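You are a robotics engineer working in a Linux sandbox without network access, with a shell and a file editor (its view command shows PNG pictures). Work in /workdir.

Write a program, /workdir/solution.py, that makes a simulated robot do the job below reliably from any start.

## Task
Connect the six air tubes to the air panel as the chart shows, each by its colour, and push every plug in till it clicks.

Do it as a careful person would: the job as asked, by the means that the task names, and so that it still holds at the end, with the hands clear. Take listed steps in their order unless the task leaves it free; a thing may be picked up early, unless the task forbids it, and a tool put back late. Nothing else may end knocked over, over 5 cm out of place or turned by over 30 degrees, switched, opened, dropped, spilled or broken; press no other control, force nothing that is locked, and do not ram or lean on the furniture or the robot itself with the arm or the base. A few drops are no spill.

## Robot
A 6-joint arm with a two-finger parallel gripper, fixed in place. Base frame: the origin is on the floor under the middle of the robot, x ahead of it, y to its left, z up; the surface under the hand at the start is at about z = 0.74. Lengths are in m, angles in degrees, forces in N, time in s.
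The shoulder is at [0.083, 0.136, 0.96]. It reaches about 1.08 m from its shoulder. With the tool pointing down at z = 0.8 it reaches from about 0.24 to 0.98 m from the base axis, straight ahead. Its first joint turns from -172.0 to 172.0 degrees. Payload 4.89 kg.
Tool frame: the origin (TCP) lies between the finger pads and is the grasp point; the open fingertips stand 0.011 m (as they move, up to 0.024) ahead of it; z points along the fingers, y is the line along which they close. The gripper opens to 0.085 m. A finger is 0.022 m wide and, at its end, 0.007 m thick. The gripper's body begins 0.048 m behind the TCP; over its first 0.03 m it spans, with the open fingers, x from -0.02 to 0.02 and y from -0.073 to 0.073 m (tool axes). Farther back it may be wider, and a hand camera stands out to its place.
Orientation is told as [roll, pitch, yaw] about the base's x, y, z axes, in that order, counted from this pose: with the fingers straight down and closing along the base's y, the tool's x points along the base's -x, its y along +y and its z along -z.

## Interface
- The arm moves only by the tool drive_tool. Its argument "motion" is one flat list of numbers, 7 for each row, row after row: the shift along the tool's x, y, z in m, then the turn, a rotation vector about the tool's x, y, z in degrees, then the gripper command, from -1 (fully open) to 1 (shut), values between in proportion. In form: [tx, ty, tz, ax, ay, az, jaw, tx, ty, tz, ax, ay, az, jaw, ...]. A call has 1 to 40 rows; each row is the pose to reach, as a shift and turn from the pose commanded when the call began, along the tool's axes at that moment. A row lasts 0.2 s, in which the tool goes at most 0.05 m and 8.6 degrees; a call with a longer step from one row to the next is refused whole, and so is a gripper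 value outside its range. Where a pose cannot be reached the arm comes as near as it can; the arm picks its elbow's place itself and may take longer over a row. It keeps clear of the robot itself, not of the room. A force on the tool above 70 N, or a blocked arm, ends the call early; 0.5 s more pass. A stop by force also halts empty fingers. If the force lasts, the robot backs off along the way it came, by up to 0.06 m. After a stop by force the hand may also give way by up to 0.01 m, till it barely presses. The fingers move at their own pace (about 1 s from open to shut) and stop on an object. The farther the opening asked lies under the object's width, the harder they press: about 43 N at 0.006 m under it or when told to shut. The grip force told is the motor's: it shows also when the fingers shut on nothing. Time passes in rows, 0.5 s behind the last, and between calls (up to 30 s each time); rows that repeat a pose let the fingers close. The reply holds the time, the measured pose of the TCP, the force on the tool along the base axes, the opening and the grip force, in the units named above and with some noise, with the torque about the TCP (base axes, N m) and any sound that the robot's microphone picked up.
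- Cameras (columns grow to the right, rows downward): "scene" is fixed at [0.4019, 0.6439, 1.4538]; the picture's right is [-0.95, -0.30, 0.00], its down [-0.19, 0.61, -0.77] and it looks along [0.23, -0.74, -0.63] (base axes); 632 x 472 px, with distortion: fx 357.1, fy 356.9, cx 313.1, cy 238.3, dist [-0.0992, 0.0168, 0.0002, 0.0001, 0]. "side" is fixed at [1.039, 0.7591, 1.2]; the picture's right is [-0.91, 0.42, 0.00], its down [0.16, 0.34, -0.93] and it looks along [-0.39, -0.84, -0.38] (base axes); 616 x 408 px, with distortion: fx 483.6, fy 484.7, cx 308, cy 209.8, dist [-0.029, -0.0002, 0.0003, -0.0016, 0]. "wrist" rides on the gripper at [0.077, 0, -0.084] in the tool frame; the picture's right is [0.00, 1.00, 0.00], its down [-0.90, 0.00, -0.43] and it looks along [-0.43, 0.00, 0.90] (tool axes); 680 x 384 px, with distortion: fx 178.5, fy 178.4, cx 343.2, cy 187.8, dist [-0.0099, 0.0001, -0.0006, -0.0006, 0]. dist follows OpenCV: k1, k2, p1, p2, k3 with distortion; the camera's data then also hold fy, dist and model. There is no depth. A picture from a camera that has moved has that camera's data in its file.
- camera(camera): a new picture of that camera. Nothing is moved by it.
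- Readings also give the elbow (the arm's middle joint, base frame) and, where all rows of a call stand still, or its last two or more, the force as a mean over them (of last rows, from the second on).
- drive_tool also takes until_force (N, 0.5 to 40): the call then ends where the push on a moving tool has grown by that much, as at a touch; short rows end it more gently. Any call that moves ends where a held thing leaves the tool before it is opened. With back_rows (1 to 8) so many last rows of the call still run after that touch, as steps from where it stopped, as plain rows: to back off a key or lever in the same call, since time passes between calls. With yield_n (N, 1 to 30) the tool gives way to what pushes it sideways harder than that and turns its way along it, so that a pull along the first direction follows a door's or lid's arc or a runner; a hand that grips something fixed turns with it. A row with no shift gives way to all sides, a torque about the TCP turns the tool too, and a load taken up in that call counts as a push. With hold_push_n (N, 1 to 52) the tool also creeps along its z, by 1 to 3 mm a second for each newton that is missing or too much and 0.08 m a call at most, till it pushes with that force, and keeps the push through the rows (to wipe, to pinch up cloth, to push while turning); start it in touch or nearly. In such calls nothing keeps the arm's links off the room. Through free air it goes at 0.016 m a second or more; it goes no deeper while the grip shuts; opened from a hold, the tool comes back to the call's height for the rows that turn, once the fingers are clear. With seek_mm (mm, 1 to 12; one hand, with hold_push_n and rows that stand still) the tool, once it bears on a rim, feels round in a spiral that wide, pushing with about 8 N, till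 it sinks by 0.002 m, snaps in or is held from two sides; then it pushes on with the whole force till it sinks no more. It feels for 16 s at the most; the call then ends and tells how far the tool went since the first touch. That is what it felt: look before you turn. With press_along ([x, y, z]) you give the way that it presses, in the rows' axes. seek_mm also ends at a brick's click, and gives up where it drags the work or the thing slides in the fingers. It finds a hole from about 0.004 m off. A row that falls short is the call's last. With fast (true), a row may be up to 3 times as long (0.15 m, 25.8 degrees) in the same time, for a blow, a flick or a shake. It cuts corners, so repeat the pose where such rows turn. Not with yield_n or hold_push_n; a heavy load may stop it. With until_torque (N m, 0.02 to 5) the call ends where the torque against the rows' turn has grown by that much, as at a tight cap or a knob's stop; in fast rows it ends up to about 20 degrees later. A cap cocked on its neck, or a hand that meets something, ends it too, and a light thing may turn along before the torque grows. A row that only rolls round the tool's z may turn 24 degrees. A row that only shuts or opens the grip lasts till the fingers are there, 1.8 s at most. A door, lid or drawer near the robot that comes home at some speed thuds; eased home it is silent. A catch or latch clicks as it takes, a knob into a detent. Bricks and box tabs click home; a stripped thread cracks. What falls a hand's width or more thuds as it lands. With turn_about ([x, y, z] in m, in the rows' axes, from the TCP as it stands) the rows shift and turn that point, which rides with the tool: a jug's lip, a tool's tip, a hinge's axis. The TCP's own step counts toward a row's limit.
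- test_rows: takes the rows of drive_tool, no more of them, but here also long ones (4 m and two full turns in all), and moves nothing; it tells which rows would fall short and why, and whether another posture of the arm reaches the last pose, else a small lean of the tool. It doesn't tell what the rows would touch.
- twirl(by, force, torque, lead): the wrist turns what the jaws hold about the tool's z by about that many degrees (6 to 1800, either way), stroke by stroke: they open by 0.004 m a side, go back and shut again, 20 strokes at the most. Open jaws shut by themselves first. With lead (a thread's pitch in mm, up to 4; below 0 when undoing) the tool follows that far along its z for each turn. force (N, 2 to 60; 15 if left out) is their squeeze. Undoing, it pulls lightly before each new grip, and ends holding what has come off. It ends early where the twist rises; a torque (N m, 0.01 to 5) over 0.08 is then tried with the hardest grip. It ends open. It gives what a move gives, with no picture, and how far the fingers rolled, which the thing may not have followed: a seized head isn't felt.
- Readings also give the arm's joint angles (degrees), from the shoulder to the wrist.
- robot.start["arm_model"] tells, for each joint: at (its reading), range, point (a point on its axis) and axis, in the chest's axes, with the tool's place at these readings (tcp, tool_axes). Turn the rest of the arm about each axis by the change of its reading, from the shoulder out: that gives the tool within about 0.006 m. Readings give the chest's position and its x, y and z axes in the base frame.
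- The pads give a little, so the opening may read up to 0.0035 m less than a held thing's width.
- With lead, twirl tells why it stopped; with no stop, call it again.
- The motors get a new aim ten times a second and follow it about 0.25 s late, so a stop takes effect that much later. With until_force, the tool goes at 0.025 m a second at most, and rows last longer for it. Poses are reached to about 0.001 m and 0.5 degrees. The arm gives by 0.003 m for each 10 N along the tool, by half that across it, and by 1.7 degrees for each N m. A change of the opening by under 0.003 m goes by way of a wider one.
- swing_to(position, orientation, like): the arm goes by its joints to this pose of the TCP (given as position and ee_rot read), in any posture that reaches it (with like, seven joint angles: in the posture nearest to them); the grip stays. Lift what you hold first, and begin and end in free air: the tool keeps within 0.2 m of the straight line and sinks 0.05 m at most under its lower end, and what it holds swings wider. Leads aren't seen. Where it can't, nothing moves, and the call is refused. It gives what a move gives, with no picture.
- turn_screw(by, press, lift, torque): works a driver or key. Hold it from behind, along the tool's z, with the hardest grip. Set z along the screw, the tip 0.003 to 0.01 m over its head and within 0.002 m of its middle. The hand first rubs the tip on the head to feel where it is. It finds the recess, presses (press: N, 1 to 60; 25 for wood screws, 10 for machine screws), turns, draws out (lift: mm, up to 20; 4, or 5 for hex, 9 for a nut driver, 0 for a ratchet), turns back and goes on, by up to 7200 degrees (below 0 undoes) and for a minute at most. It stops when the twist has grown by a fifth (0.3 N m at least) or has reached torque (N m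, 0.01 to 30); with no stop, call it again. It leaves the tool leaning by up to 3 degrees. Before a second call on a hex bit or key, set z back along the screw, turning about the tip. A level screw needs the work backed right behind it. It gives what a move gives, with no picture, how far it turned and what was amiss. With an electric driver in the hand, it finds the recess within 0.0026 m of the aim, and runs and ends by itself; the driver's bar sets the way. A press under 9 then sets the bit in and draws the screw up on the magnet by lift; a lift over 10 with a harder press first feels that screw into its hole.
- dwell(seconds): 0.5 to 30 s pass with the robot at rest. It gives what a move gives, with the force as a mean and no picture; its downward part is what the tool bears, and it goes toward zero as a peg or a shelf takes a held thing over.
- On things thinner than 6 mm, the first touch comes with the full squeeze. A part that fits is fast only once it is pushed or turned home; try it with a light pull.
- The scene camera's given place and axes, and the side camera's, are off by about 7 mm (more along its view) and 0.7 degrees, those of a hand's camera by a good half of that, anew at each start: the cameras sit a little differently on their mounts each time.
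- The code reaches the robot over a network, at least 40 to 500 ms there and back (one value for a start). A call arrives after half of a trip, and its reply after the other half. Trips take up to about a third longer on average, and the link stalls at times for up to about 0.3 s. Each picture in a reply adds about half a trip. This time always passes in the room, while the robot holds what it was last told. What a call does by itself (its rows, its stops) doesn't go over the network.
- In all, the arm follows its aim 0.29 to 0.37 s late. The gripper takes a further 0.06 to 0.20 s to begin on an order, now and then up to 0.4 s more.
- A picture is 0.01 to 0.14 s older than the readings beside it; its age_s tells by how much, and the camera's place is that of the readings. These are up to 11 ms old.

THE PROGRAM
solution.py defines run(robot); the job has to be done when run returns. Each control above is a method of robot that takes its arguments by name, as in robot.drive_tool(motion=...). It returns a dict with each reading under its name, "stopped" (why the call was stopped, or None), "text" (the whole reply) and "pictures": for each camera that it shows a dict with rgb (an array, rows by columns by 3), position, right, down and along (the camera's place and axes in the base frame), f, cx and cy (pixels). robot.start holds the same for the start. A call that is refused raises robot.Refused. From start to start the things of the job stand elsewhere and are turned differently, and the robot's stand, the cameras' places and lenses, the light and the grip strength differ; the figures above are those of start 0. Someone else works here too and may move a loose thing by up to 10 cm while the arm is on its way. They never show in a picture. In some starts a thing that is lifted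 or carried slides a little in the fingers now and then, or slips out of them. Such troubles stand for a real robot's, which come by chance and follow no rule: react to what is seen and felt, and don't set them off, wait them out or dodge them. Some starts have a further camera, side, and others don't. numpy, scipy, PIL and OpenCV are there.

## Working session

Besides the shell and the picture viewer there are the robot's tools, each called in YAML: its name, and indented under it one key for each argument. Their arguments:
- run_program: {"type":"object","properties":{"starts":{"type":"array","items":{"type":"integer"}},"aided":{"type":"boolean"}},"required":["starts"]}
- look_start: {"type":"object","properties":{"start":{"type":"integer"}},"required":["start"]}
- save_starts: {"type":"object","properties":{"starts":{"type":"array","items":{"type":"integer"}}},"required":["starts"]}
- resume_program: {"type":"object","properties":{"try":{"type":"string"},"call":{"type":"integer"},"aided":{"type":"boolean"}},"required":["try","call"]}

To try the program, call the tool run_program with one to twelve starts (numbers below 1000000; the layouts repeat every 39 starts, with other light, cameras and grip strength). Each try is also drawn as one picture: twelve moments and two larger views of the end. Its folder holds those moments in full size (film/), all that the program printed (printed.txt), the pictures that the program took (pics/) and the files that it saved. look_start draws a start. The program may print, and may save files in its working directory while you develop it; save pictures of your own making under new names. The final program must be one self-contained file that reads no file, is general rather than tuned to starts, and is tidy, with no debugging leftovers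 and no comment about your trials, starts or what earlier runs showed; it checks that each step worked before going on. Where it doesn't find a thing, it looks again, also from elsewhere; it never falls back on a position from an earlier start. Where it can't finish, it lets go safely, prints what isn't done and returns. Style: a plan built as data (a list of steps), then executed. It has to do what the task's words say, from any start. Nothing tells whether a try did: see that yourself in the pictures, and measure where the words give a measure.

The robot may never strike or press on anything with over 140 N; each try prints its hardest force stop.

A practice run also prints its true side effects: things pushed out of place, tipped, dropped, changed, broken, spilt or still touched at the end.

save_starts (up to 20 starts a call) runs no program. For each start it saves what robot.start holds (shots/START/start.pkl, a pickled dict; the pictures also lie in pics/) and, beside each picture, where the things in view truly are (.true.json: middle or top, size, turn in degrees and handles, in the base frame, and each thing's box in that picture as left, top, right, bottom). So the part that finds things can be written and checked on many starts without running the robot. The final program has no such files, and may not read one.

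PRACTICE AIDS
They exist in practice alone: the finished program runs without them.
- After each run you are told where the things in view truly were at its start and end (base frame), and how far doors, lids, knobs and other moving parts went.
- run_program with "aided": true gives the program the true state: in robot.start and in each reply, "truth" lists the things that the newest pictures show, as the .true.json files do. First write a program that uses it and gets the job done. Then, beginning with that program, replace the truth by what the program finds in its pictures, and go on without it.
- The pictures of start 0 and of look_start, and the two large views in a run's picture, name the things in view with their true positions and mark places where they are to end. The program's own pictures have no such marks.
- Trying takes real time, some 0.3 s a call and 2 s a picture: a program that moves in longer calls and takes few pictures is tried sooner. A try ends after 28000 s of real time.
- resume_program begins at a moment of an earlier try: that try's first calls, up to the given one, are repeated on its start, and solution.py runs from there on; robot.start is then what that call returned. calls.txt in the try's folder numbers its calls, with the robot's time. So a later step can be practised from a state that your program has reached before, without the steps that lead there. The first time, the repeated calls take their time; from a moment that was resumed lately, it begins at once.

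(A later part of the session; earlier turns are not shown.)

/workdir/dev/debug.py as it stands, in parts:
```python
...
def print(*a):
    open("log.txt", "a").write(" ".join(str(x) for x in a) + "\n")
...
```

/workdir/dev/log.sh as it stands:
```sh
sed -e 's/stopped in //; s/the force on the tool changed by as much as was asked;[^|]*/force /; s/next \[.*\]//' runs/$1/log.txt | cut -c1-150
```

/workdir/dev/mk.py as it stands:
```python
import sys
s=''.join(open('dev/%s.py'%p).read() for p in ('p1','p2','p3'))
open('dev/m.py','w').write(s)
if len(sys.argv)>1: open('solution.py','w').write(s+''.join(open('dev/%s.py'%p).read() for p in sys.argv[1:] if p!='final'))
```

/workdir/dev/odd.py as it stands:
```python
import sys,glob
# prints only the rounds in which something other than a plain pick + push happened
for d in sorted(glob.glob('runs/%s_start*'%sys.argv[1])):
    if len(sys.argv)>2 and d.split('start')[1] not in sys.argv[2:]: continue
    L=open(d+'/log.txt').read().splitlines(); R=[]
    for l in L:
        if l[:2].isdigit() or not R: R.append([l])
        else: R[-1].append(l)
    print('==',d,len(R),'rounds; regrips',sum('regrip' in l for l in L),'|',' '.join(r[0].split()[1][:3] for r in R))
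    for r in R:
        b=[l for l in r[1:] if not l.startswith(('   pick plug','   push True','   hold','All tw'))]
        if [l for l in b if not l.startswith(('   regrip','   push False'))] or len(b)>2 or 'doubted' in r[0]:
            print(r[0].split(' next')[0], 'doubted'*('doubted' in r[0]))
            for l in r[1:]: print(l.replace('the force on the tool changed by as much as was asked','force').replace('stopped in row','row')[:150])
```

```bash
cd /workdir; python3 dev/odd.py 044 | cut -c1-170 | grep -v -E "set down|set_down|hold \[" | head -70; python3 -c "print([(n,n%39) for n in (402,404,406,407,408,410,412,413)])"
```

```text
== runs/044_start391 15 rounds; regrips 2 | red red bla bla bla bla whi whi blu blu yel yel gre gre gre
07 black VALVE P call 175 
   pick plug [-54.6  80.3   6.4] fit 0.99 turn -65 pitch 1.2 cost 10.3 rp [-10.   0.] open 18.5 [ 4.   0.  19.7]
     ! call 186 ['pick', 'pick'] row 12: force; t | heard None F [-1.3 -0.1  1.4] [-56.5  74.3  31.4]
VALVE P: the fingers don't get round the black tube
09 black VALVE P call 209 
   pick TUBE [  9.5 104.5   5.4] fit 1.00 turn -67 pitch -1.3 cost 12.6 rp [ 0.  -1.3] open 20.0 [ 0.   0.  18.7]
     ! call 212 ['pick', 'pick'] row 12: force; t | heard None F [-0.2 -0.6 -0.1] [ 10.4 104.1  28.3]
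26 green FLAP BACK call 583 
   pick TUBE [-12.4 246.1  12.5] fit 1.00 turn -182 pitch 19.6 cost 11.4 rp [  0.  -19.6] open 20.0 [ 0.   0.  14.5]
== runs/044_start392 12 rounds; regrips 1 | whi whi gre gre blu blu bla bla yel yel red red
== runs/044_start393 12 rounds; regrips 4 | blu blu whi whi bla bla yel yel gre gre red red
03 blue VALVE B call 101 
   pick plug [-101.8   53.2    7.7] fit 1.02 turn -56 pitch 0.4 cost 8.6 rp [-10.   0.] open 18.5 [-9.   0.  19.7]
   push False [-1.4 17.4  1.3] roll 0 w 13.9
   regrip
   push False [-1.5 15.9  3.2] roll -1 w 13.6
   push False [-0.8 15.1  2.6] roll 0 w 13.6
   regrip
   push True [-0.7 13.6  0.2] roll -1 w 13.4
== runs/044_start396 15 rounds; regrips 1 | whi whi red red bla bla yel blu blu blu blu yel yel gre gre
05 red FLAP FOLD call 125 
   pick plug [ 61.1 228.1   7.9] fit 0.96 turn -136 pitch -2.0 cost 0.6 rp [0. 0.] open 22.0 [-5.   0.  17.5]
     ! call 136 ['pick', 'pick'] row 12: force; t | heard None F [0.6 0.6 1.9] [ 63.8 224.9  29.2]
   push True [-0.9 12.  -0.7] roll 0 w 13.8
13 yellow VALVE D call 298 
VALVE D: other tubes crowd the yellow plug
17 blue VALVE B call 374 
   pick TUBE [-69.5 115.   25.5] fit 1.00 turn -80 pitch 0.7 cost 11.6 rp [0.  0.7] open 20.0 [ 0.  0. 14.]
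     ! call 383 ['attempt', 'let_go']  | heard thud F [-0.2 -0.1  0.2] [  8.3 158.8 150. ]
18 blue VALVE B call 403 
   pick TUBE [178.2 244.   17.1] fit 1.00 turn -166 pitch 16.2 cost 14.0 rp [  0.  -16.2] open 20.0 [ 0.  0. 14.]
== runs/044_start397 15 rounds; regrips 2 | yel yel bla bla gre gre blu blu blu blu blu whi whi red red
15 blue VALVE B call 345 
   pick plug [-122.    75.7    9.7] fit 1.05 turn -71 pitch 18.3 cost 12.6 rp [ 0.  -3.7] open 18.5 [-14.    0.   17.5]
     ! call 356 ['pick', 'pick'] row 10: force; t | heard None F [-0.5  0.4  0.1] [-105.6   81.1   34.4]
VALVE B: the fingers don't get round the blue tube
17 blue VALVE B call 380 
   pick plug [-122.    75.6    9.8] fit 1.05 turn -71 pitch 18.5 cost 10.0 rp [ 0.  18.5] open 18.5 [-14.    0.   17.5]
     ! call 391 ['pick', 'pick'] row 10: force; t | heard None F [1.  0.7 2.1] [-116.3   76.9   37.6]
VALVE B: the fingers don't get round the blue tube
19 blue VALVE B call 415 
   pick TUBE [-50.7  96.3  32.2] fit 1.00 turn -72 pitch 14.4 cost 12.5 rp [ 0.  14.4] open 20.0 [ 0.  0. 14.]
== runs/044_start398 19 rounds; regrips 4 | whi whi red red bla bla yel yel gre gre gre gre gre gre gre blu blu blu blu
19 green VALVE C call 430 
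   pick TUBE [-177.8  251.2   12.7] fit 1.00 turn 163 pitch 20.9 cost 11.6 rp [-10.  -20.9] open 20.0 [ 0.   0.  17.4]
20 green VALVE C call 460 
   pick plug [103.4  76.5  14.9] fit 0.91 turn 61 pitch 15.0 cost 7.6 rp [-28.  15.] open 18.5 [ 4.   0.  19.7]
     ! call 473 ['connect', 'carry'] row 14: force; t | heard None F [ 4.4  2.6 -1.2] [41.7 71.7 95.7]
VALVE C: the green tube is caught
   hooks {'green': np.float64(0.1849959893318196)}
22 green VALVE C call 498 
   pick TUBE [-184.7  118.1   25.6] fit 1.00 turn 120 pitch 1.1 cost 14.9 rp [0.  1.1] open 20.0 [ 0.  0. 14.]
23 green VALVE C call 527 
   pick plug [134.3  79.1   9.2] fit 1.00 turn 82 pitch 15.3 cost 2.8 rp [-14.   15.3] open 22.0 [-5.   0.  19.8]
     ! call 540 ['connect', 'carry'] row 16: force; t | heard None F [ 4.5  2.7 -2.1] [32.  72.9 92.8]
VALVE C: the green tube is caught
   hooks {'green': np.float64(0.28284631618543826)}
25 green VALVE C call 565 
   pick TUBE [ -9.6 131.1  44.1] fit 1.00 turn 97 pitch 3.7 cost 17.0 rp [0.  3.7] open 20.0 [ 0.  0. 14.]
30 blue VALVE B call 689 
   pick TUBE [-71.5 160.1  19.4] fit 1.00 turn -82 pitch -4.6 cost 11.9 rp [ 0.  -4.6] open 20.0 [ 0.  0. 14.]
     ! call 694 ['swing_round', 'carry'] row 10: force; t | heard None F [-2.9 -3.1 -2.5] [-18.8 128.  136.8]
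VALVE B: the blue tube is caught
   hooks {'blue': np.float64(0.30448076818381303)}
     ! call 695 ['put_back', 'carry'] row 7: force; th | heard None F [ 2.  -3.3 -3.4] [-43.8 155.9 114.5]
31 blue VALVE B call 719 
   pick TUBE [ 77.2 231.4  22.8] fit 1.00 turn -113 pitch 9.4 cost 14.0 rp [0.  9.4] open 20.0 [ 0.  0. 14.]
== runs/044_start400 14 rounds; regrips 1 | blu blu bla bla bla whi whi yel yel red red gre gre gre
07 black VALVE P call 172 
[(402, 12), (404, 14), (406, 16), (407, 17), (408, 18), (410, 20), (412, 22), (413, 23)]
```

run_program:
  starts: [402,404,406,407,408,410,412,413]

```text
start 402: the program ran to its end; ended at 1374 s after 643 calls; force stops 0; side effects: none; picture: runs/045_start402/film.png
truly, at the start (base frame, m): black air tube middle [0.755, -0.016, 0.743]; black plug middle [0.935, 0.113, 0.747], turned -60.0 degrees; black plug middle [0.576, -0.145, 0.747], turned 127.0 degrees; blue air tube middle [0.703, -0.196, 0.743]; blue plug middle [0.86, -0.046, 0.747], turned -49.0 degrees; blue plug middle [0.555, -0.356, 0.747], turned -42.0 degrees; white air tube middle [0.721, -0.245, 0.744]; white plug middle [0.829, -0.111, 0.747], turned 145.0 degrees; white plug middle [0.601, -0.369, 0.747], turned -48.0 degrees; red air tube middle [0.831, -0.17, 0.744]; red plug middle [0.932, -0.053, 0.747], turned 141.0 degrees; red plug middle [0.728, -0.286, 0.747], turned -42.0 degrees; green air tube middle [0.751, -0.114, 0.743]; green plug middle [0.908, 0.036, 0.747], turned -54.0 degrees; green plug middle [0.594, -0.265, 0.747], turned 142.0 degrees; yellow air tube middle [0.577, -0.24, 0.743]
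truly, at the end (base frame, m): black air tube middle [0.864, -0.032, 0.765]; black plug middle [0.861, -0.185, 0.776], turned 47.0 degrees; black plug middle [1.011, -0.035, 0.776], turned -135.0 degrees; blue air tube middle [0.806, -0.091, 0.769]; blue plug middle [0.811, -0.235, 0.776], turned -147.0 degrees; blue plug middle [0.956, -0.09, 0.776], turned -95.0 degrees; white air tube middle [0.817, -0.103, 0.77]; white plug middle [0.917, -0.129, 0.776], turned 71.0 degrees; white plug middle [0.836, -0.21, 0.776], turned -107.0 degrees; red air tube middle [0.647, -0.281, 0.771]; red plug middle [0.68, -0.366, 0.776], turned -147.0 degrees; red plug middle [0.737, -0.309, 0.776], turned 47.0 degrees; green air tube middle [0.642, -0.254, 0.77]; green plug middle [0.786, -0.26, 0.776], turned 46.0 degrees; green plug middle [0.642, -0.405, 0.776], turned -89.0 degrees; yellow air tube middle [0.592, -0.295, 0.763]
All twelve plugs clicked in. rounds 15 1301 s

start 404: the program ran to its end; ended at 1547 s after 640 calls; force stops 0; side effects: none; picture: runs/045_start404/film.png
truly, at the start (base frame, m): black air tube middle [0.639, 0.045, 0.743]; black plug middle [0.791, 0.207, 0.747], turned -48.0 degrees; black plug middle [0.488, -0.116, 0.747], turned 138.0 degrees; blue air tube middle [0.732, -0.051, 0.745]; blue plug middle [0.861, 0.122, 0.748], turned -133.0 degrees; blue plug middle [0.572, -0.196, 0.747], turned -55.0 degrees; white air tube middle [0.649, -0.208, 0.744]; white plug middle [0.777, -0.093, 0.747], turned 136.0 degrees; white plug middle [0.521, -0.324, 0.747], turned -54.0 degrees; red air tube middle [0.855, 0.081, 0.749]; red plug middle [0.986, 0.165, 0.747], turned -58.0 degrees; red plug middle [0.72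, 0.006, 0.747], turned 118.0 degrees; green air tube middle [0.806, 0.08, 0.745]; green plug middle [0.933, 0.253, 0.747], turned 136.0 degrees; green plug middle [0.717, -0.117, 0.748], turned -39.0 degrees; yellow air tube middle [0.588, -0.088, 0.743]
truly, at the end (base frame, m): black air tube middle [0.863, 0.109, 0.769]; black plug middle [0.861, -0.044, 0.776], turned -141.0 degrees; black plug middle [1.011, 0.106, 0.776], turned -135.0 degrees; blue air tube middle [0.807, 0.051, 0.772]; blue plug middle [0.956, 0.051, 0.776], turned 49.0 degrees; blue plug middle [0.811, -0.094, 0.776], turned 35.0 degrees; white air tube middle [0.817, 0.038, 0.767]; white plug middle [0.917, 0.013, 0.776], turned 37.0 degrees; white plug middle [0.836, -0.069, 0.776], turned 157.0 degrees; red air tube middle [0.653, -0.133, 0.777]; red plug middle [0.737, -0.167, 0.776], turned -137.0 degrees; red plug middle [0.68, -0.225, 0.776], turned -134.0 degrees; green air tube middle [0.643, -0.112, 0.767]; green plug middle [0.786, -0.119, 0.776], turned 39.0 degrees; green plug middle [0.642, -0.263, 0.776], turned -131.0 degrees; yellow air tube middle [0.592, -0.154, 0.763]
All twelve plugs clicked in. rounds 14 1418 s

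start 406: the program ran to its end; ended at 1458 s after 661 calls; force stops 0; side effects: none; picture: runs/045_start406/film.png
truly, at the start (base frame, m): black air tube middle [0.664, -0.033, 0.743]; black plug middle [0.83, 0.114, 0.747], turned -54.0 degrees; black plug middle [0.499, -0.18, 0.747], turned 133.0 degrees; blue air tube middle [0.609, -0.224, 0.743]; blue plug middle [0.758, -0.065, 0.747], turned -44.0 degrees; blue plug middle [0.461, -0.383, 0.747], turned -45.0 degrees; white air tube middle [0.677, -0.24, 0.744]; white plug middle [0.806, -0.126, 0.747], turned 136.0 degrees; white plug middle [0.547, -0.354, 0.747], turned -60.0 degrees; red air tube middle [0.747, -0.125, 0.744]; red plug middle [0.862, -0.021, 0.747], turned 135.0 degrees; red plug middle [0.632, -0.229, 0.747], turned -49.0 degrees; green air tube middle [0.704, -0.072, 0.743]; green plug middle [0.862, 0.077, 0.747], turned -54.0 degrees; green plug middle [0.545, -0.221, 0.747], turned 138.0 degrees; yellow air tube middle [0.588, -0.157, 0.743]
truly, at the end (base frame, m): black air tube middle [0.835, 0.008, 0.773]; black plug middle [0.976, 0.0, 0.776], turned 45.0 degrees; black plug middle [0.825, -0.15, 0.777], turned -120.0 degrees; blue air tube middle [0.771, -0.054, 0.777]; blue plug middle [0.776, -0.2, 0.776], turned -150.0 degrees; blue plug middle [0.921, -0.055, 0.776], turned -33.0 degrees; white air tube middle [0.798, -0.061, 0.771]; white plug middle [0.882, -0.093, 0.776], turned 55.0 degrees; white plug middle [0.801, -0.175, 0.775], turned 85.0 degrees; red air tube middle [0.611, -0.247, 0.769]; red plug middle [0.645, -0.331, 0.776], turned 44.0 degrees; red plug middle [0.702, -0.273, 0.776], turned 60.0 degrees; green air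 tube middle [0.607, -0.22, 0.765]; green plug middle [0.606, -0.37, 0.776], turned 47.0 degrees; green plug middle [0.751, -0.225, 0.776], turned 43.0 degrees; yellow air tube middle [0.557, -0.26, 0.767]
All twelve plugs clicked in. rounds 15 1297 s

start 407: the program ran to its end; ended at 1621 s after 884 calls; force stops 0; side effects: none; picture: runs/045_start407/film.png
truly, at the start (base frame, m): black air tube middle [0.417, -0.462, 0.743]; black plug middle [0.638, -0.465, 0.747], turned 94.0 degrees; black plug middle [0.2, -0.429, 0.747], turned -101.0 degrees; blue air tube middle [0.295, -0.635, 0.743]; blue plug middle [0.51, -0.671, 0.747], turned -100.0 degrees; blue plug middle [0.08, -0.6, 0.747], turned -99.0 degrees; white air tube middle [0.236, -0.673, 0.744]; white plug middle [0.408, -0.673, 0.747], turned 94.0 degrees; white plug middle [0.063, -0.674, 0.747], turned -96.0 degrees; red air tube middle [0.452, -0.617, 0.744]; red plug middle [0.606, -0.63, 0.747], turned 88.0 degrees; red plug middle [0.298, -0.603, 0.747], turned -96.0 degrees; green air tube middle [0.322, -0.53, 0.743]; green plug middle [0.533, -0.584, 0.747], turned 78.0 degrees; green plug middle [0.112, -0.471, 0.747], turned 71.0 degrees; yellow air tube middle [0.238, -0.563, 0.746]
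truly, at the end (base frame, m): black air tube middle [0.537, -0.583, 0.769]; black plug middle [0.64, -0.69, 0.776], turned 0.0 degrees; black plug middle [0.427, -0.69, 0.776], turned 0.0 degrees; blue air tube middle [0.457, -0.584, 0.766]; blue plug middle [0.358, -0.69, 0.776], turned -9.0 degrees; blue plug middle [0.562, -0.69, 0.776], turned -172.0 degrees; white air tube middle [0.455, -0.601, 0.767]; white plug middle [0.508, -0.69, 0.776], turned -1.0 degrees; white plug middle [0.392, -0.69, 0.776], turned 2.0 degrees; red air tube middle [0.208, -0.606, 0.771]; red plug middle [0.172, -0.689, 0.776], turned 4.0 degrees; red plug middle [0.253, -0.69, 0.776], turned -2.0 degrees; green air tube middle [0.225, -0.584, 0.766]; green plug middle [0.322, -0.69, 0.776], turned -168.0 degrees; green plug middle [0.118, -0.69, 0.776], turned -42.0 degrees; yellow air tube middle [0.161, -0.578, 0.762]
All twelve plugs clicked in. rounds 16 1478 s

start 408: the program ran to its end; ended at 1506 s after 590 calls; force stops 0; side effects: none; picture: runs/045_start408/film.png
truly, at the start (base frame, m): black air tube middle [0.812, 0.116, 0.743]; black plug middle [0.988, 0.25, 0.747], turned -55.0 degrees; black plug middle [0.636, -0.019, 0.747], turned 128.0 degrees; blue air tube middle [0.7, -0.138, 0.743]; blue plug middle [0.852, 0.018, 0.747], turned -45.0 degrees; blue plug middle [0.548, -0.294, 0.747], turned -44.0 degrees; white air tube middle [0.771, -0.17, 0.744]; white plug middle [0.898, -0.054, 0.747], turned -51.0 degrees; white plug middle [0.647, -0.291, 0.747], turned 138.0 degrees; red air tube middle [0.915, 0.03, 0.744]; red plug middle [1.037, 0.126, 0.747], turned 128.0 degrees; red plug middle [0.792, -0.063, 0.747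], turned -53.0 degrees; green air tube middle [0.736, -0.009, 0.743]; green plug middle [0.915, 0.117, 0.747], turned 125.0 degrees; green plug middle [0.557, -0.132, 0.747], turned 121.0 degrees; yellow air tube middle [0.623, -0.166, 0.745]
truly, at the end (base frame, m): black air tube middle [0.898, 0.074, 0.768]; black plug middle [1.046, 0.07, 0.776], turned 47.0 degrees; black plug middle [0.896, -0.08, 0.776], turned -134.0 degrees; blue air tube middle [0.841, 0.016, 0.774]; blue plug middle [0.847, -0.129, 0.777], turned -139.0 degrees; blue plug middle [0.991, 0.016, 0.776], turned -131.0 degrees; white air tube middle [0.852, 0.004, 0.768]; white plug middle [0.871, -0.104, 0.776], turned 50.0 degrees; white plug middle [0.953, -0.023, 0.776], turned 41.0 degrees; red air tube middle [0.683, -0.175, 0.77]; red plug middle [0.773, -0.203, 0.776], turned -135.0 degrees; red plug middle [0.716, -0.26, 0.776], turned -134.0 degrees; green air tube middle [0.679, -0.148, 0.768]; green plug middle [0.677, -0.299, 0.776], turned 55.0 degrees; green plug middle [0.822, -0.154, 0.776], turned -139.0 degrees; yellow air tube middle [0.628, -0.19, 0.761]
All twelve plugs clicked in. rounds 13 1261 s

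start 410: the program ran to its end; ended at 1335 s after 629 calls; force stops 0; side effects: none; picture: runs/045_start410/film.png
truly, at the start (base frame, m): black air tube middle [0.521, -0.066, 0.743]; black plug middle [0.678, 0.09, 0.747], turned -50.0 degrees; black plug middle [0.365, -0.223, 0.747], turned 136.0 degrees; blue air tube middle [0.55, -0.194, 0.743]; blue plug middle [0.716, -0.053, 0.747], turned -51.0 degrees; blue plug middle [0.384, -0.335, 0.747], turned -51.0 degrees; white air tube middle [0.594, -0.28, 0.744]; white plug middle [0.718, -0.16, 0.747], turned 136.0 degrees; white plug middle [0.468, -0.398, 0.747], turned -47.0 degrees; red air tube middle [0.69, -0.129, 0.744]; red plug middle [0.806, -0.026, 0.747], turned 133.0 degrees; red plug middle [0.574, -0.231, 0.747], turned -48.0 degrees; green air tube middle [0.723, -0.022, 0.743]; green plug middle [0.9, 0.106, 0.747], turned -61.0 degrees; green plug middle [0.547, -0.149, 0.747], turned 130.0 degrees; yellow air tube middle [0.488, -0.157, 0.743]
truly, at the end (base frame, m): black air tube middle [0.757, 0.003, 0.768]; black plug middle [0.755, -0.15, 0.776], turned 52.0 degrees; black plug middle [0.905, 0.0, 0.776], turned 37.0 degrees; blue air tube middle [0.699, -0.056, 0.772]; blue plug middle [0.705, -0.2, 0.776], turned -147.0 degrees; blue plug middle [0.85, -0.055, 0.776], turned -111.0 degrees; white air tube middle [0.712, -0.068, 0.767]; white plug middle [0.811, -0.093, 0.776], turned 46.0 degrees; white plug middle [0.73, -0.175, 0.776], turned 48.0 degrees; red air tube middle [0.541, -0.247, 0.771]; red plug middle [0.631, -0.274, 0.776], turned -134.0 degrees; red plug middle [0.574, -0.331, 0.776], turned -63.0 degrees; green air tube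 middle [0.537, -0.218, 0.769]; green plug middle [0.68, -0.225, 0.776], turned 172.0 degrees; green plug middle [0.535, -0.369, 0.776], turned -131.0 degrees; yellow air tube middle [0.486, -0.26, 0.764]
All twelve plugs clicked in. rounds 14 1270 s

start 412: the program ran to its end; ended at 1464 s after 596 calls; force stops 0; side effects: none; picture: runs/045_start412/film.png
truly, at the start (base frame, m): black air tube middle [0.842, 0.059, 0.743]; black plug middle [1.032, 0.172, 0.747], turned -61.0 degrees; black plug middle [0.648, -0.047, 0.747], turned -64.0 degrees; blue air tube middle [0.821, -0.064, 0.743]; blue plug middle [0.963, 0.101, 0.747], turned -43.0 degrees; blue plug middle [0.687, -0.235, 0.747], turned -38.0 degrees; white air tube middle [0.679, -0.283, 0.744]; white plug middle [0.826, -0.192, 0.747], turned 126.0 degrees; white plug middle [0.533, -0.375, 0.747], turned -64.0 degrees; red air tube middle [0.915, -0.048, 0.744]; red plug middle [1.036, 0.049, 0.747], turned 131.0 degrees; red plug middle [0.794, -0.144, 0.747], turned -53.0 degrees; green air tube middle [0.796, -0.109, 0.749]; green plug middle [0.971, 0.02, 0.747], turned 126.0 degrees; green plug middle [0.633, -0.253, 0.747], turned -46.0 degrees; yellow air tube middle [0.674, -0.103, 0.746]
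truly, at the end (base frame, m): black air tube middle [0.898, 0.002, 0.769]; black plug middle [0.896, -0.15, 0.776], turned -139.0 degrees; black plug middle [1.046, 0.0, 0.776], turned -134.0 degrees; blue air tube middle [0.841, -0.056, 0.771]; blue plug middle [0.991, -0.055, 0.776], turned 62.0 degrees; blue plug middle [0.847, -0.2, 0.776], turned 43.0 degrees; white air tube middle [0.852, -0.068, 0.766]; white plug middle [0.953, -0.094, 0.776], turned 45.0 degrees; white plug middle [0.871, -0.175, 0.775], turned 74.0 degrees; red air tube middle [0.682, -0.246, 0.77]; red plug middle [0.716, -0.331, 0.776], turned 45.0 degrees; red plug middle [0.773, -0.273, 0.776], turned 46.0 degrees; green air tube middle [0.679, -0.218, 0.766]; green plug middle [0.822, -0.225, 0.776], turned 149.0 degrees; green plug middle [0.677, -0.369, 0.776], turned -128.0 degrees; yellow air tube middle [0.628, -0.261, 0.762]
All twelve plugs clicked in. rounds 13 1299 s

start 413: the program ran to its end; ended at 1445 s after 673 calls; force stops 0; side effects: none; picture: runs/045_start413/film.png
truly, at the start (base frame, m): black air tube middle [0.722, 0.043, 0.749]; black plug middle [0.828, 0.238, 0.747], turned -28.0 degrees; black plug middle [0.605, -0.145, 0.747], turned 148.0 degrees; blue air tube middle [0.542, -0.139, 0.748]; blue plug middle [0.615, 0.066, 0.747], turned -17.0 degrees; blue plug middle [0.444, -0.332, 0.747], turned 150.0 degrees; white air tube middle [0.655, -0.122, 0.749]; white plug middle [0.798, -0.026, 0.747], turned 128.0 degrees; white plug middle [0.504, -0.203, 0.748], turned -99.0 degrees; red air tube middle [0.801, 0.042, 0.744]; red plug middle [0.913, 0.149, 0.747], turned -50.0 degrees; red plug middle [0.695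, -0.071, 0.747], turned 142.0 degrees; green air tube middle [0.621, 0.041, 0.743]; green plug middle [0.768, 0.2, 0.747], turned -45.0 degrees; green plug middle [0.482, -0.127, 0.747], turned 144.0 degrees; yellow air tube middle [0.61, -0.08, 0.743]
truly, at the end (base frame, m): black air tube middle [0.785, 0.101, 0.775]; black plug middle [0.94, 0.106, 0.776], turned -128.0 degrees; black plug middle [0.79, -0.044, 0.776], turned 44.0 degrees; blue air tube middle [0.736, 0.054, 0.775]; blue plug middle [0.884, 0.052, 0.776], turned -135.0 degrees; blue plug middle [0.74, -0.093, 0.776], turned -136.0 degrees; white air tube middle [0.745, 0.037, 0.769]; white plug middle [0.765, -0.069, 0.776], turned -135.0 degrees; white plug middle [0.847, 0.012, 0.776], turned -135.0 degrees; red air tube middle [0.576, -0.141, 0.772]; red plug middle [0.609, -0.225, 0.776], turned -147.0 degrees; red plug middle [0.667, -0.168, 0.776], turned -115.0 degrees; green air tube middle [0.572, -0.113, 0.763]; green plug middle [0.716, -0.118, 0.776], turned -137.0 degrees; green plug middle [0.571, -0.263, 0.776], turned -68.0 degrees; yellow air tube middle [0.522, -0.154, 0.766]
All twelve plugs clicked in. rounds 15 1342 s
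```

```bash
cd /workdir; ls runs/045_start413 | grep -v -E "pkl$"; sh dev/log.sh 045_start413 | cut -c1-170 | grep -A7 "blue"; python3 -c "print([(n,n%39) for n in (414,415,418,419,423,424,425,426)])"
```

```text
calls.txt
film
film.png
log.txt
pics
printed.txt
solution.py
11 blue PRESS DOWN call 249  
   pick plug [ 82.2 220.4   7.4] fit 1.01 turn 125 pitch 1.6 cost 6.3 rp [-14.   0.] open 18.5 [-1.   0.  20.7]
   push False [-0.4 16.5  2.6] roll 0 w 14.1
   regrip
   push True [-0.7 13.3  1.6] roll 1 w 13.5
13 blue VALVE B call 299  
   pick plug [-117.5  106.     7.2] fit 1.00 turn -71 pitch 1.5 cost 6.9 rp [-14.   0.] open 18.5 [ 4.   0.  20.7]
   push False [ 0.2 16.6  1.5] roll -2 w 14.0
   regrip
   push True [ 0.  12.3  0.9] roll 0 w 13.9
15 green FLAP BACK call 344  
   pick plug [-186.5  169.6    6.9] fit 1.02 turn -83 pitch -0.4 cost 0.4 rp [0. 0.] open 22.0 [-5.   0.  17.5]
   push True [ 0.1 11.3  0.5] roll 0 w 14.1
[(414, 24), (415, 25), (418, 28), (419, 29), (423, 33), (424, 34), (425, 35), (426, 36)]
```

```bash
cd /workdir; python3 dev/mk.py final; cmp solution.py dev/m.py && echo same; wc -l solution.py; grep -n -i -E "debug|pickle|open\(|trial|start [0-9]|layout|TODO|truth" solution.py; python3 -m py_compile solution.py && md5sum solution.py
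```

```text
same
1413 solution.py
fe0c3cf23c95526e8f914d00bea3d0a6  solution.py
```

run_program:
  starts: [414,415,418,419,423,424,425,426]

```text
start 414: the program ran to its end; ended at 1228 s after 585 calls; force stops 0; side effects: none; picture: runs/046_start414/film.png
truly, at the start (base frame, m): black air tube middle [0.665, -0.062, 0.743]; black plug middle [0.831, 0.085, 0.747], turned -54.0 degrees; black plug middle [0.5, -0.209, 0.747], turned 133.0 degrees; blue air tube middle [0.596, -0.28, 0.743]; blue plug middle [0.746, -0.123, 0.747], turned -45.0 degrees; blue plug middle [0.446, -0.438, 0.747], turned -45.0 degrees; white air tube middle [0.655, -0.309, 0.744]; white plug middle [0.793, -0.207, 0.747], turned 131.0 degrees; white plug middle [0.516, -0.412, 0.747], turned -67.0 degrees; red air tube middle [0.799, -0.229, 0.744]; red plug middle [0.908, -0.119, 0.747], turned 138.0 degrees; red plug middle [0.69, -0.339, 0.747], turned -46.0 degrees; green air tube middle [0.816, -0.135, 0.743]; green plug middle [0.983, 0.005, 0.747], turned -56.0 degrees; green plug middle [0.65, -0.275, 0.747], turned 134.0 degrees; yellow air tube middle [0.553, -0.196, 0.743]
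truly, at the end (base frame, m): black air tube middle [0.828, -0.067, 0.768]; black plug middle [0.976, -0.071, 0.776], turned 48.0 degrees; black plug middle [0.825, -0.221, 0.776], turned -127.0 degrees; blue air tube middle [0.77, -0.125, 0.772]; blue plug middle [0.775, -0.269, 0.777], turned -142.0 degrees; blue plug middle [0.921, -0.126, 0.776], turned -134.0 degrees; white air tube middle [0.782, -0.138, 0.767]; white plug middle [0.882, -0.164, 0.776], turned -138.0 degrees; white plug middle [0.801, -0.246, 0.776], turned -135.0 degrees; red air tube middle [0.611, -0.316, 0.771]; red plug middle [0.645, -0.401, 0.776], turned 47.0 degrees; red plug middle [0.702, -0.344, 0.776], turned 44.0 degrees; green air tube middle [0.608, -0.289, 0.768]; green plug middle [0.751, -0.295, 0.776], turned 49.0 degrees; green plug middle [0.606, -0.44, 0.776], turned -134.0 degrees; yellow air tube middle [0.557, -0.331, 0.763]
All twelve plugs clicked in.

start 415: the program ran to its end; ended at 1685 s after 829 calls; force stops 0; side effects: air white a on the floor; picture: runs/046_start415/film.png
truly, at the start (base frame, m): black air tube middle [0.691, 0.045, 0.743]; black plug middle [0.867, 0.179, 0.747], turned -58.0 degrees; black plug middle [0.516, -0.09, 0.747], turned 129.0 degrees; blue air tube middle [0.547, -0.258, 0.744]; blue plug middle [0.649, -0.066, 0.75], turned 160.0 degrees; blue plug middle [0.436, -0.445, 0.747], turned -33.0 degrees; white air tube middle [0.383, -0.18, 0.728]; white plug middle [0.284, -0.122, 0.617], turned -155.0 degrees; white plug middle [0.524, -0.256, 0.752], turned 66.0 degrees; red air tube middle [0.439, -0.152, 0.745]; red plug middle [0.303, -0.156, 0.686], turned 132.0 degrees; red plug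 middle [0.591, -0.153, 0.75], turned -91.0 degrees; green air tube middle [0.691, -0.045, 0.743]; green plug middle [0.866, 0.084, 0.747], turned -55.0 degrees; green plug middle [0.518, -0.177, 0.747], turned 131.0 degrees; yellow air tube middle [0.61, -0.196, 0.746]
truly, at the end (base frame, m): black air tube middle [0.793, 0.039, 0.77]; black plug middle [0.79, -0.115, 0.776], turned 51.0 degrees; black plug middle [0.94, 0.035, 0.776], turned -104.0 degrees; blue air tube middle [0.736, -0.019, 0.765]; blue plug middle [0.74, -0.164, 0.776], turned 45.0 degrees; blue plug middle [0.885, -0.02, 0.776], turned 44.0 degrees; white air tube middle [0.196, 0.053, 0.046]; white plug middle [0.32, -0.06, 0.009], turned 46.0 degrees; white plug middle [0.069, 0.168, 0.053], turned -135.0 degrees; red air tube middle [0.582, -0.206, 0.775]; red plug middle [0.667, -0.238, 0.776], turned 43.0 degrees; red plug middle [0.61, -0.295, 0.776], turned 46.0 degrees; green air tube middle [0.572, -0.183, 0.768]; green plug middle [0.571, -0.334, 0.776], turned 50.0 degrees; green plug middle [0.716, -0.189, 0.776], turned 11.0 degrees; yellow air tube middle [0.522, -0.225, 0.764]
FLAP FOLD: the fingers don't get round the red tube
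VALVE A: no way is seen to take the white tube
VALVE A: no way is seen to take the white tube
VALVE A: no way is seen to take the white tube
VALVE A: no way is seen to take the white tube
VALVE A: no way is seen to take the white tube
VALVE A: no way is seen to take the white tube
VALVE A: no way is seen to take the white tube
VALVE A: no way is seen to take the white tube
VALVE A: no way is seen to take the white tube
VALVE A: no way is seen to take the white tube
VALVE A: no way is seen to take the white tube
VALVE A: no way is seen to take the white tube
VALVE A: no way is seen to take the white tube
VALVE A: no way is seen to take the white tube
Not done: white to VALVE A, white to PRESS UP.

start 418: the program ran to its end; ended at 1431 s after 640 calls; force stops 0; side effects: none; picture: runs/046_start418/film.png
truly, at the start (base frame, m): black air tube middle [0.575, -0.004, 0.746]; black plug middle [0.736, 0.148, 0.747], turned 137.0 degrees; black plug middle [0.403, -0.143, 0.747], turned -55.0 degrees; blue air tube middle [0.698, -0.12, 0.743]; blue plug middle [0.872, 0.009, 0.747], turned 132.0 degrees; blue plug middle [0.511, -0.232, 0.747], turned -62.0 degrees; white air tube middle [0.686, -0.193, 0.744]; white plug middle [0.81, -0.073, 0.747], turned 134.0 degrees; white plug middle [0.563, -0.315, 0.747], turned -46.0 degrees; red air tube middle [0.819, -0.048, 0.746]; red plug middle [0.937, 0.052, 0.747], turned 132.0 degrees; red plug middle [0.7, -0.148, 0.747], turned -52.0 degrees; green air tube middle [0.63, -0.145, 0.746]; green plug middle [0.739, 0.043, 0.747], turned -30.0 degrees; green plug middle [0.517, -0.331, 0.747], turned 149.0 degrees; yellow air tube middle [0.638, 0.038, 0.743]
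truly, at the end (base frame, m): black air tube middle [0.822, 0.068, 0.775]; black plug middle [0.976, 0.071, 0.776], turned -139.0 degrees; black plug middle [0.825, -0.079, 0.776], turned 126.0 degrees; blue air tube middle [0.77, 0.015, 0.765]; blue plug middle [0.776, -0.129, 0.776], turned -125.0 degrees; blue plug middle [0.921, 0.016, 0.776], turned 51.0 degrees; white air tube middle [0.782, 0.003, 0.771]; white plug middle [0.882, -0.023, 0.776], turned 45.0 degrees; white plug middle [0.801, -0.104, 0.776], turned 45.0 degrees; red air tube middle [0.613, -0.174, 0.772]; red plug middle [0.645, -0.26, 0.776], turned 48.0 degrees; red plug middle [0.702, -0.202, 0.776], turned 43.0 degrees; green air tube middle [0.6, -0.156, 0.772]; green plug middle [0.606, -0.299, 0.776], turned -133.0 degrees; green plug middle [0.751, -0.154, 0.776], turned -132.0 degrees; yellow air tube middle [0.557, -0.19, 0.762]
All twelve plugs clicked in.

start 419: the program ran to its end; ended at 1161 s after 564 calls; force stops 0; side effects: none; picture: runs/046_start419/film.png
truly, at the start (base frame, m): black air tube middle [0.56, 0.024, 0.743]; black plug middle [0.714, 0.183, 0.747], turned -49.0 degrees; black plug middle [0.407, -0.135, 0.747], turned 137.0 degrees; blue air tube middle [0.539, -0.158, 0.743]; blue plug middle [0.695, -0.009, 0.747], turned 140.0 degrees; blue plug middle [0.362, -0.284, 0.747], turned -60.0 degrees; white air tube middle [0.51, -0.254, 0.744]; white plug middle [0.64, -0.14, 0.747], turned 136.0 degrees; white plug middle [0.38, -0.368, 0.747], turned -60.0 degrees; red air tube middle [0.69, -0.121, 0.744]; red plug middle [0.797, -0.009, 0.747], turned 138.0 degrees; red plug middle [0.581, -0.231, 0.747], turned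 -45.0 degrees; green air tube middle [0.7, 0.014, 0.743]; green plug middle [0.878, 0.14, 0.747], turned -62.0 degrees; green plug middle [0.523, -0.111, 0.747], turned 131.0 degrees; yellow air tube middle [0.559, -0.042, 0.743]
truly, at the end (base frame, m): black air tube middle [0.721, 0.039, 0.767]; black plug middle [0.869, 0.035, 0.776], turned 51.0 degrees; black plug middle [0.719, -0.115, 0.776], turned -132.0 degrees; blue air tube middle [0.664, -0.02, 0.771]; blue plug middle [0.67, -0.164, 0.776], turned -148.0 degrees; blue plug middle [0.815, -0.02, 0.776], turned 10.0 degrees; white air tube middle [0.676, -0.032, 0.767]; white plug middle [0.776, -0.058, 0.776], turned 45.0 degrees; white plug middle [0.694, -0.14, 0.776], turned -139.0 degrees; red air tube middle [0.505, -0.211, 0.771]; red plug middle [0.539, -0.295, 0.776], turned 49.0 degrees; red plug middle [0.596, -0.238, 0.776], turned 45.0 degrees; green air tube middle [0.502, -0.183, 0.766]; green plug middle [0.5, -0.334, 0.776], turned 56.0 degrees; green plug middle [0.645, -0.189, 0.776], turned 31.0 degrees; yellow air tube middle [0.451, -0.224, 0.768]
All twelve plugs clicked in.

start 423: the program ran to its end; ended at 1542 s after 711 calls; force stops 0; side effects: none; picture: runs/046_start423/film.png
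truly, at the start (base frame, m): black air tube middle [0.632, 0.169, 0.743]; black plug middle [0.793, 0.321, 0.747], turned -52.0 degrees; black plug middle [0.472, 0.017, 0.747], turned 135.0 degrees; blue air tube middle [0.534, -0.132, 0.744]; blue plug middle [0.648, 0.053, 0.747], turned -32.0 degrees; blue plug middle [0.416, -0.316, 0.747], turned 148.0 degrees; white air tube middle [0.682, -0.082, 0.744]; white plug middle [0.801, 0.043, 0.747], turned -43.0 degrees; white plug middle [0.562, -0.206, 0.747], turned 136.0 degrees; red air tube middle [0.743, 0.116, 0.755]; red plug middle [0.876, 0.195, 0.747], turned -60.0 degrees; red plug middle [0.61, 0.038, 0.748], turned 78.0 degrees; green air tube middle [0.676, 0.099, 0.743]; green plug middle [0.832, 0.252, 0.747], turned -24.0 degrees; green plug middle [0.522, -0.055, 0.747], turned 131.0 degrees; yellow air tube middle [0.456, -0.049, 0.743]
truly, at the end (base frame, m): black air tube middle [0.758, 0.146, 0.772]; black plug middle [0.905, 0.141, 0.776], turned -139.0 degrees; black plug middle [0.754, -0.008, 0.776], turned -135.0 degrees; blue air tube middle [0.701, 0.087, 0.765]; blue plug middle [0.705, -0.058, 0.776], turned 44.0 degrees; blue plug middle [0.85, 0.087, 0.776], turned 170.0 degrees; white air tube middle [0.707, 0.069, 0.769]; white plug middle [0.73, -0.034, 0.776], turned -135.0 degrees; white plug middle [0.811, 0.048, 0.776], turned -135.0 degrees; red air tube middle [0.54, -0.106, 0.773]; red plug middle [0.631, -0.132, 0.776], turned -146.0 degrees; red plug middle [0.574, -0.189, 0.776], turned 41.0 degrees; green air tube middle [0.537, -0.077, 0.766]; green plug middle [0.68, -0.083, 0.776], turned 164.0 degrees; green plug middle [0.536, -0.228, 0.776], turned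 -125.0 degrees; yellow air tube middle [0.486, -0.119, 0.768]
VALVE B: the fingers don't get round the blue tube
All twelve plugs clicked in.

start 424: the program ran to its end; ended at 1317 s after 551 calls; force stops 0; side effects: none; picture: runs/046_start424/film.png
truly, at the start (base frame, m): black air tube middle [0.784, 0.016, 0.743]; black plug middle [0.955, 0.156, 0.747], turned 167.0 degrees; black plug middle [0.615, -0.127, 0.747], turned 132.0 degrees; blue air tube middle [0.683, -0.233, 0.743]; blue plug middle [0.823, -0.066, 0.747], turned -42.0 degrees; blue plug middle [0.543, -0.399, 0.747], turned -42.0 degrees; white air tube middle [0.744, -0.223, 0.744]; white plug middle [0.872, -0.108, 0.747], turned -167.0 degrees; white plug middle [0.616, -0.339, 0.747], turned 136.0 degrees; red air tube middle [0.869, -0.121, 0.744]; red plug middle [0.968, -0.002, 0.747], turned 144.0 degrees; red plug middle [0.769, -0.24, 0.747], turned -43.0 degrees; green air tube middle [0.808, -0.062, 0.743]; green plug middle [0.979, 0.072, 0.747], turned -54.0 degrees; green plug middle [0.636, -0.195, 0.747], turned 130.0 degrees; yellow air tube middle [0.616, -0.193, 0.743]
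truly, at the end (base frame, m): black air tube middle [0.898, 0.003, 0.771]; black plug middle [1.046, 0.0, 0.776], turned 48.0 degrees; black plug middle [0.896, -0.15, 0.776], turned 43.0 degrees; blue air tube middle [0.841, -0.056, 0.768]; blue plug middle [0.847, -0.2, 0.776], turned -138.0 degrees; blue plug middle [0.991, -0.055, 0.776], turned -131.0 degrees; white air tube middle [0.852, -0.067, 0.769]; white plug middle [0.871, -0.175, 0.776], turned -136.0 degrees; white plug middle [0.953, -0.093, 0.776], turned -133.0 degrees; red air tube middle [0.682, -0.246, 0.771]; red plug middle [0.716, -0.331, 0.776], turned -134.0 degrees; red plug middle [0.773, -0.273, 0.776], turned -144.0 degrees; green air tube middle [0.679, -0.218, 0.765]; green plug middle [0.822, -0.225, 0.776], turned -133.0 degrees; green plug middle [0.677, -0.369, 0.776], turned -135.0 degrees; yellow air tube middle [0.627, -0.261, 0.767]
All twelve plugs clicked in.

start 425: the program ran to its end; ended at 1442 s after 645 calls; force stops 0; side effects: none; picture: runs/046_start425/film.png
truly, at the start (base frame, m): black air tube middle [0.692, 0.019, 0.743]; black plug middle [0.848, 0.176, 0.747], turned -47.0 degrees; black plug middle [0.54, -0.141, 0.747], turned 136.0 degrees; blue air tube middle [0.677, -0.125, 0.747]; blue plug middle [0.772, 0.07, 0.747], turned 153.0 degrees; blue plug middle [0.598, -0.328, 0.747], turned -20.0 degrees; white air tube middle [0.76, -0.161, 0.744]; white plug middle [0.889, -0.047, 0.747], turned 135.0 degrees; white plug middle [0.631, -0.276, 0.747], turned -54.0 degrees; red air tube middle [0.818, -0.015, 0.744]; red plug middle [0.948, 0.069, 0.747], turned 122.0 degrees; red plug middle [0.696, -0.109,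 0.747], turned -47.0 degrees; green air tube middle [0.83, 0.027, 0.747]; green plug middle [0.965, 0.198, 0.747], turned -47.0 degrees; green plug middle [0.689, -0.139, 0.747], turned 143.0 degrees; yellow air tube middle [0.627, -0.203, 0.743]
truly, at the end (base frame, m): black air tube middle [0.862, 0.039, 0.771]; black plug middle [1.011, 0.035, 0.776], turned 47.0 degrees; black plug middle [0.861, -0.115, 0.776], turned 42.0 degrees; blue air tube middle [0.807, -0.018, 0.766]; blue plug middle [0.811, -0.164, 0.776], turned 45.0 degrees; blue plug middle [0.956, -0.019, 0.776], turned 45.0 degrees; white air tube middle [0.817, -0.032, 0.769]; white plug middle [0.918, -0.058, 0.776], turned -140.0 degrees; white plug middle [0.836, -0.139, 0.776], turned -135.0 degrees; red air tube middle [0.646, -0.212, 0.772]; red plug middle [0.737, -0.238, 0.776], turned 67.0 degrees; red plug middle [0.68, -0.295, 0.776], turned 46.0 degrees; green air tube middle [0.635, -0.191, 0.774]; green plug middle [0.787, -0.189, 0.776], turned -138.0 degrees; green plug middle [0.642, -0.334, 0.776], turned -144.0 degrees; yellow air tube middle [0.593, -0.225, 0.76]
All twelve plugs clicked in.

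start 426: the program ran to its end; ended at 1251 s after 589 calls; force stops 0; side effects: none; picture: runs/046_start426/film.png
truly, at the start (base frame, m): black air tube middle [0.546, 0.073, 0.743]; black plug middle [0.705, 0.227, 0.747], turned -54.0 degrees; black plug middle [0.388, -0.082, 0.747], turned 136.0 degrees; blue air tube middle [0.547, -0.071, 0.745]; blue plug middle [0.701, 0.083, 0.748], turned 158.0 degrees; blue plug middle [0.389, -0.22, 0.747], turned -49.0 degrees; white air tube middle [0.622, -0.086, 0.744]; white plug middle [0.735, 0.044, 0.747], turned 143.0 degrees; white plug middle [0.509, -0.217, 0.747], turned -47.0 degrees; red air tube middle [0.737, 0.002, 0.744]; red plug middle [0.844, 0.115, 0.747], turned 139.0 degrees; red plug middle [0.629, -0.109, 0.747], turned -45.0 degrees; green air tube middle [0.706, 0.072, 0.744]; green plug middle [0.902, 0.168, 0.747], turned 118.0 degrees; green plug middle [0.509, -0.017, 0.753], turned -38.0 degrees; yellow air tube middle [0.549, 0.022, 0.743]
truly, at the end (base frame, m): black air tube middle [0.721, 0.108, 0.763]; black plug middle [0.87, 0.106, 0.776], turned -152.0 degrees; black plug middle [0.719, -0.044, 0.776], turned -114.0 degrees; blue air tube middle [0.664, 0.051, 0.768]; blue plug middle [0.67, -0.094, 0.776], turned -151.0 degrees; blue plug middle [0.815, 0.051, 0.776], turned 3.0 degrees; white air tube middle [0.675, 0.038, 0.763]; white plug middle [0.694, -0.069, 0.776], turned -130.0 degrees; white plug middle [0.776, 0.013, 0.776], turned -136.0 degrees; red air tube middle [0.505, -0.14, 0.77]; red plug middle [0.539, -0.225, 0.776], turned 46.0 degrees; red plug middle [0.596, -0.167, 0.776], turned 44.0 degrees; green air tube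 middle [0.502, -0.112, 0.765]; green plug middle [0.645, -0.118, 0.776], turned 40.0 degrees; green plug middle [0.5, -0.263, 0.776], turned 45.0 degrees; yellow air tube middle [0.451, -0.154, 0.768]
FLAP FOLD: the fingers don't get round the red tube
All twelve plugs clicked in.
```

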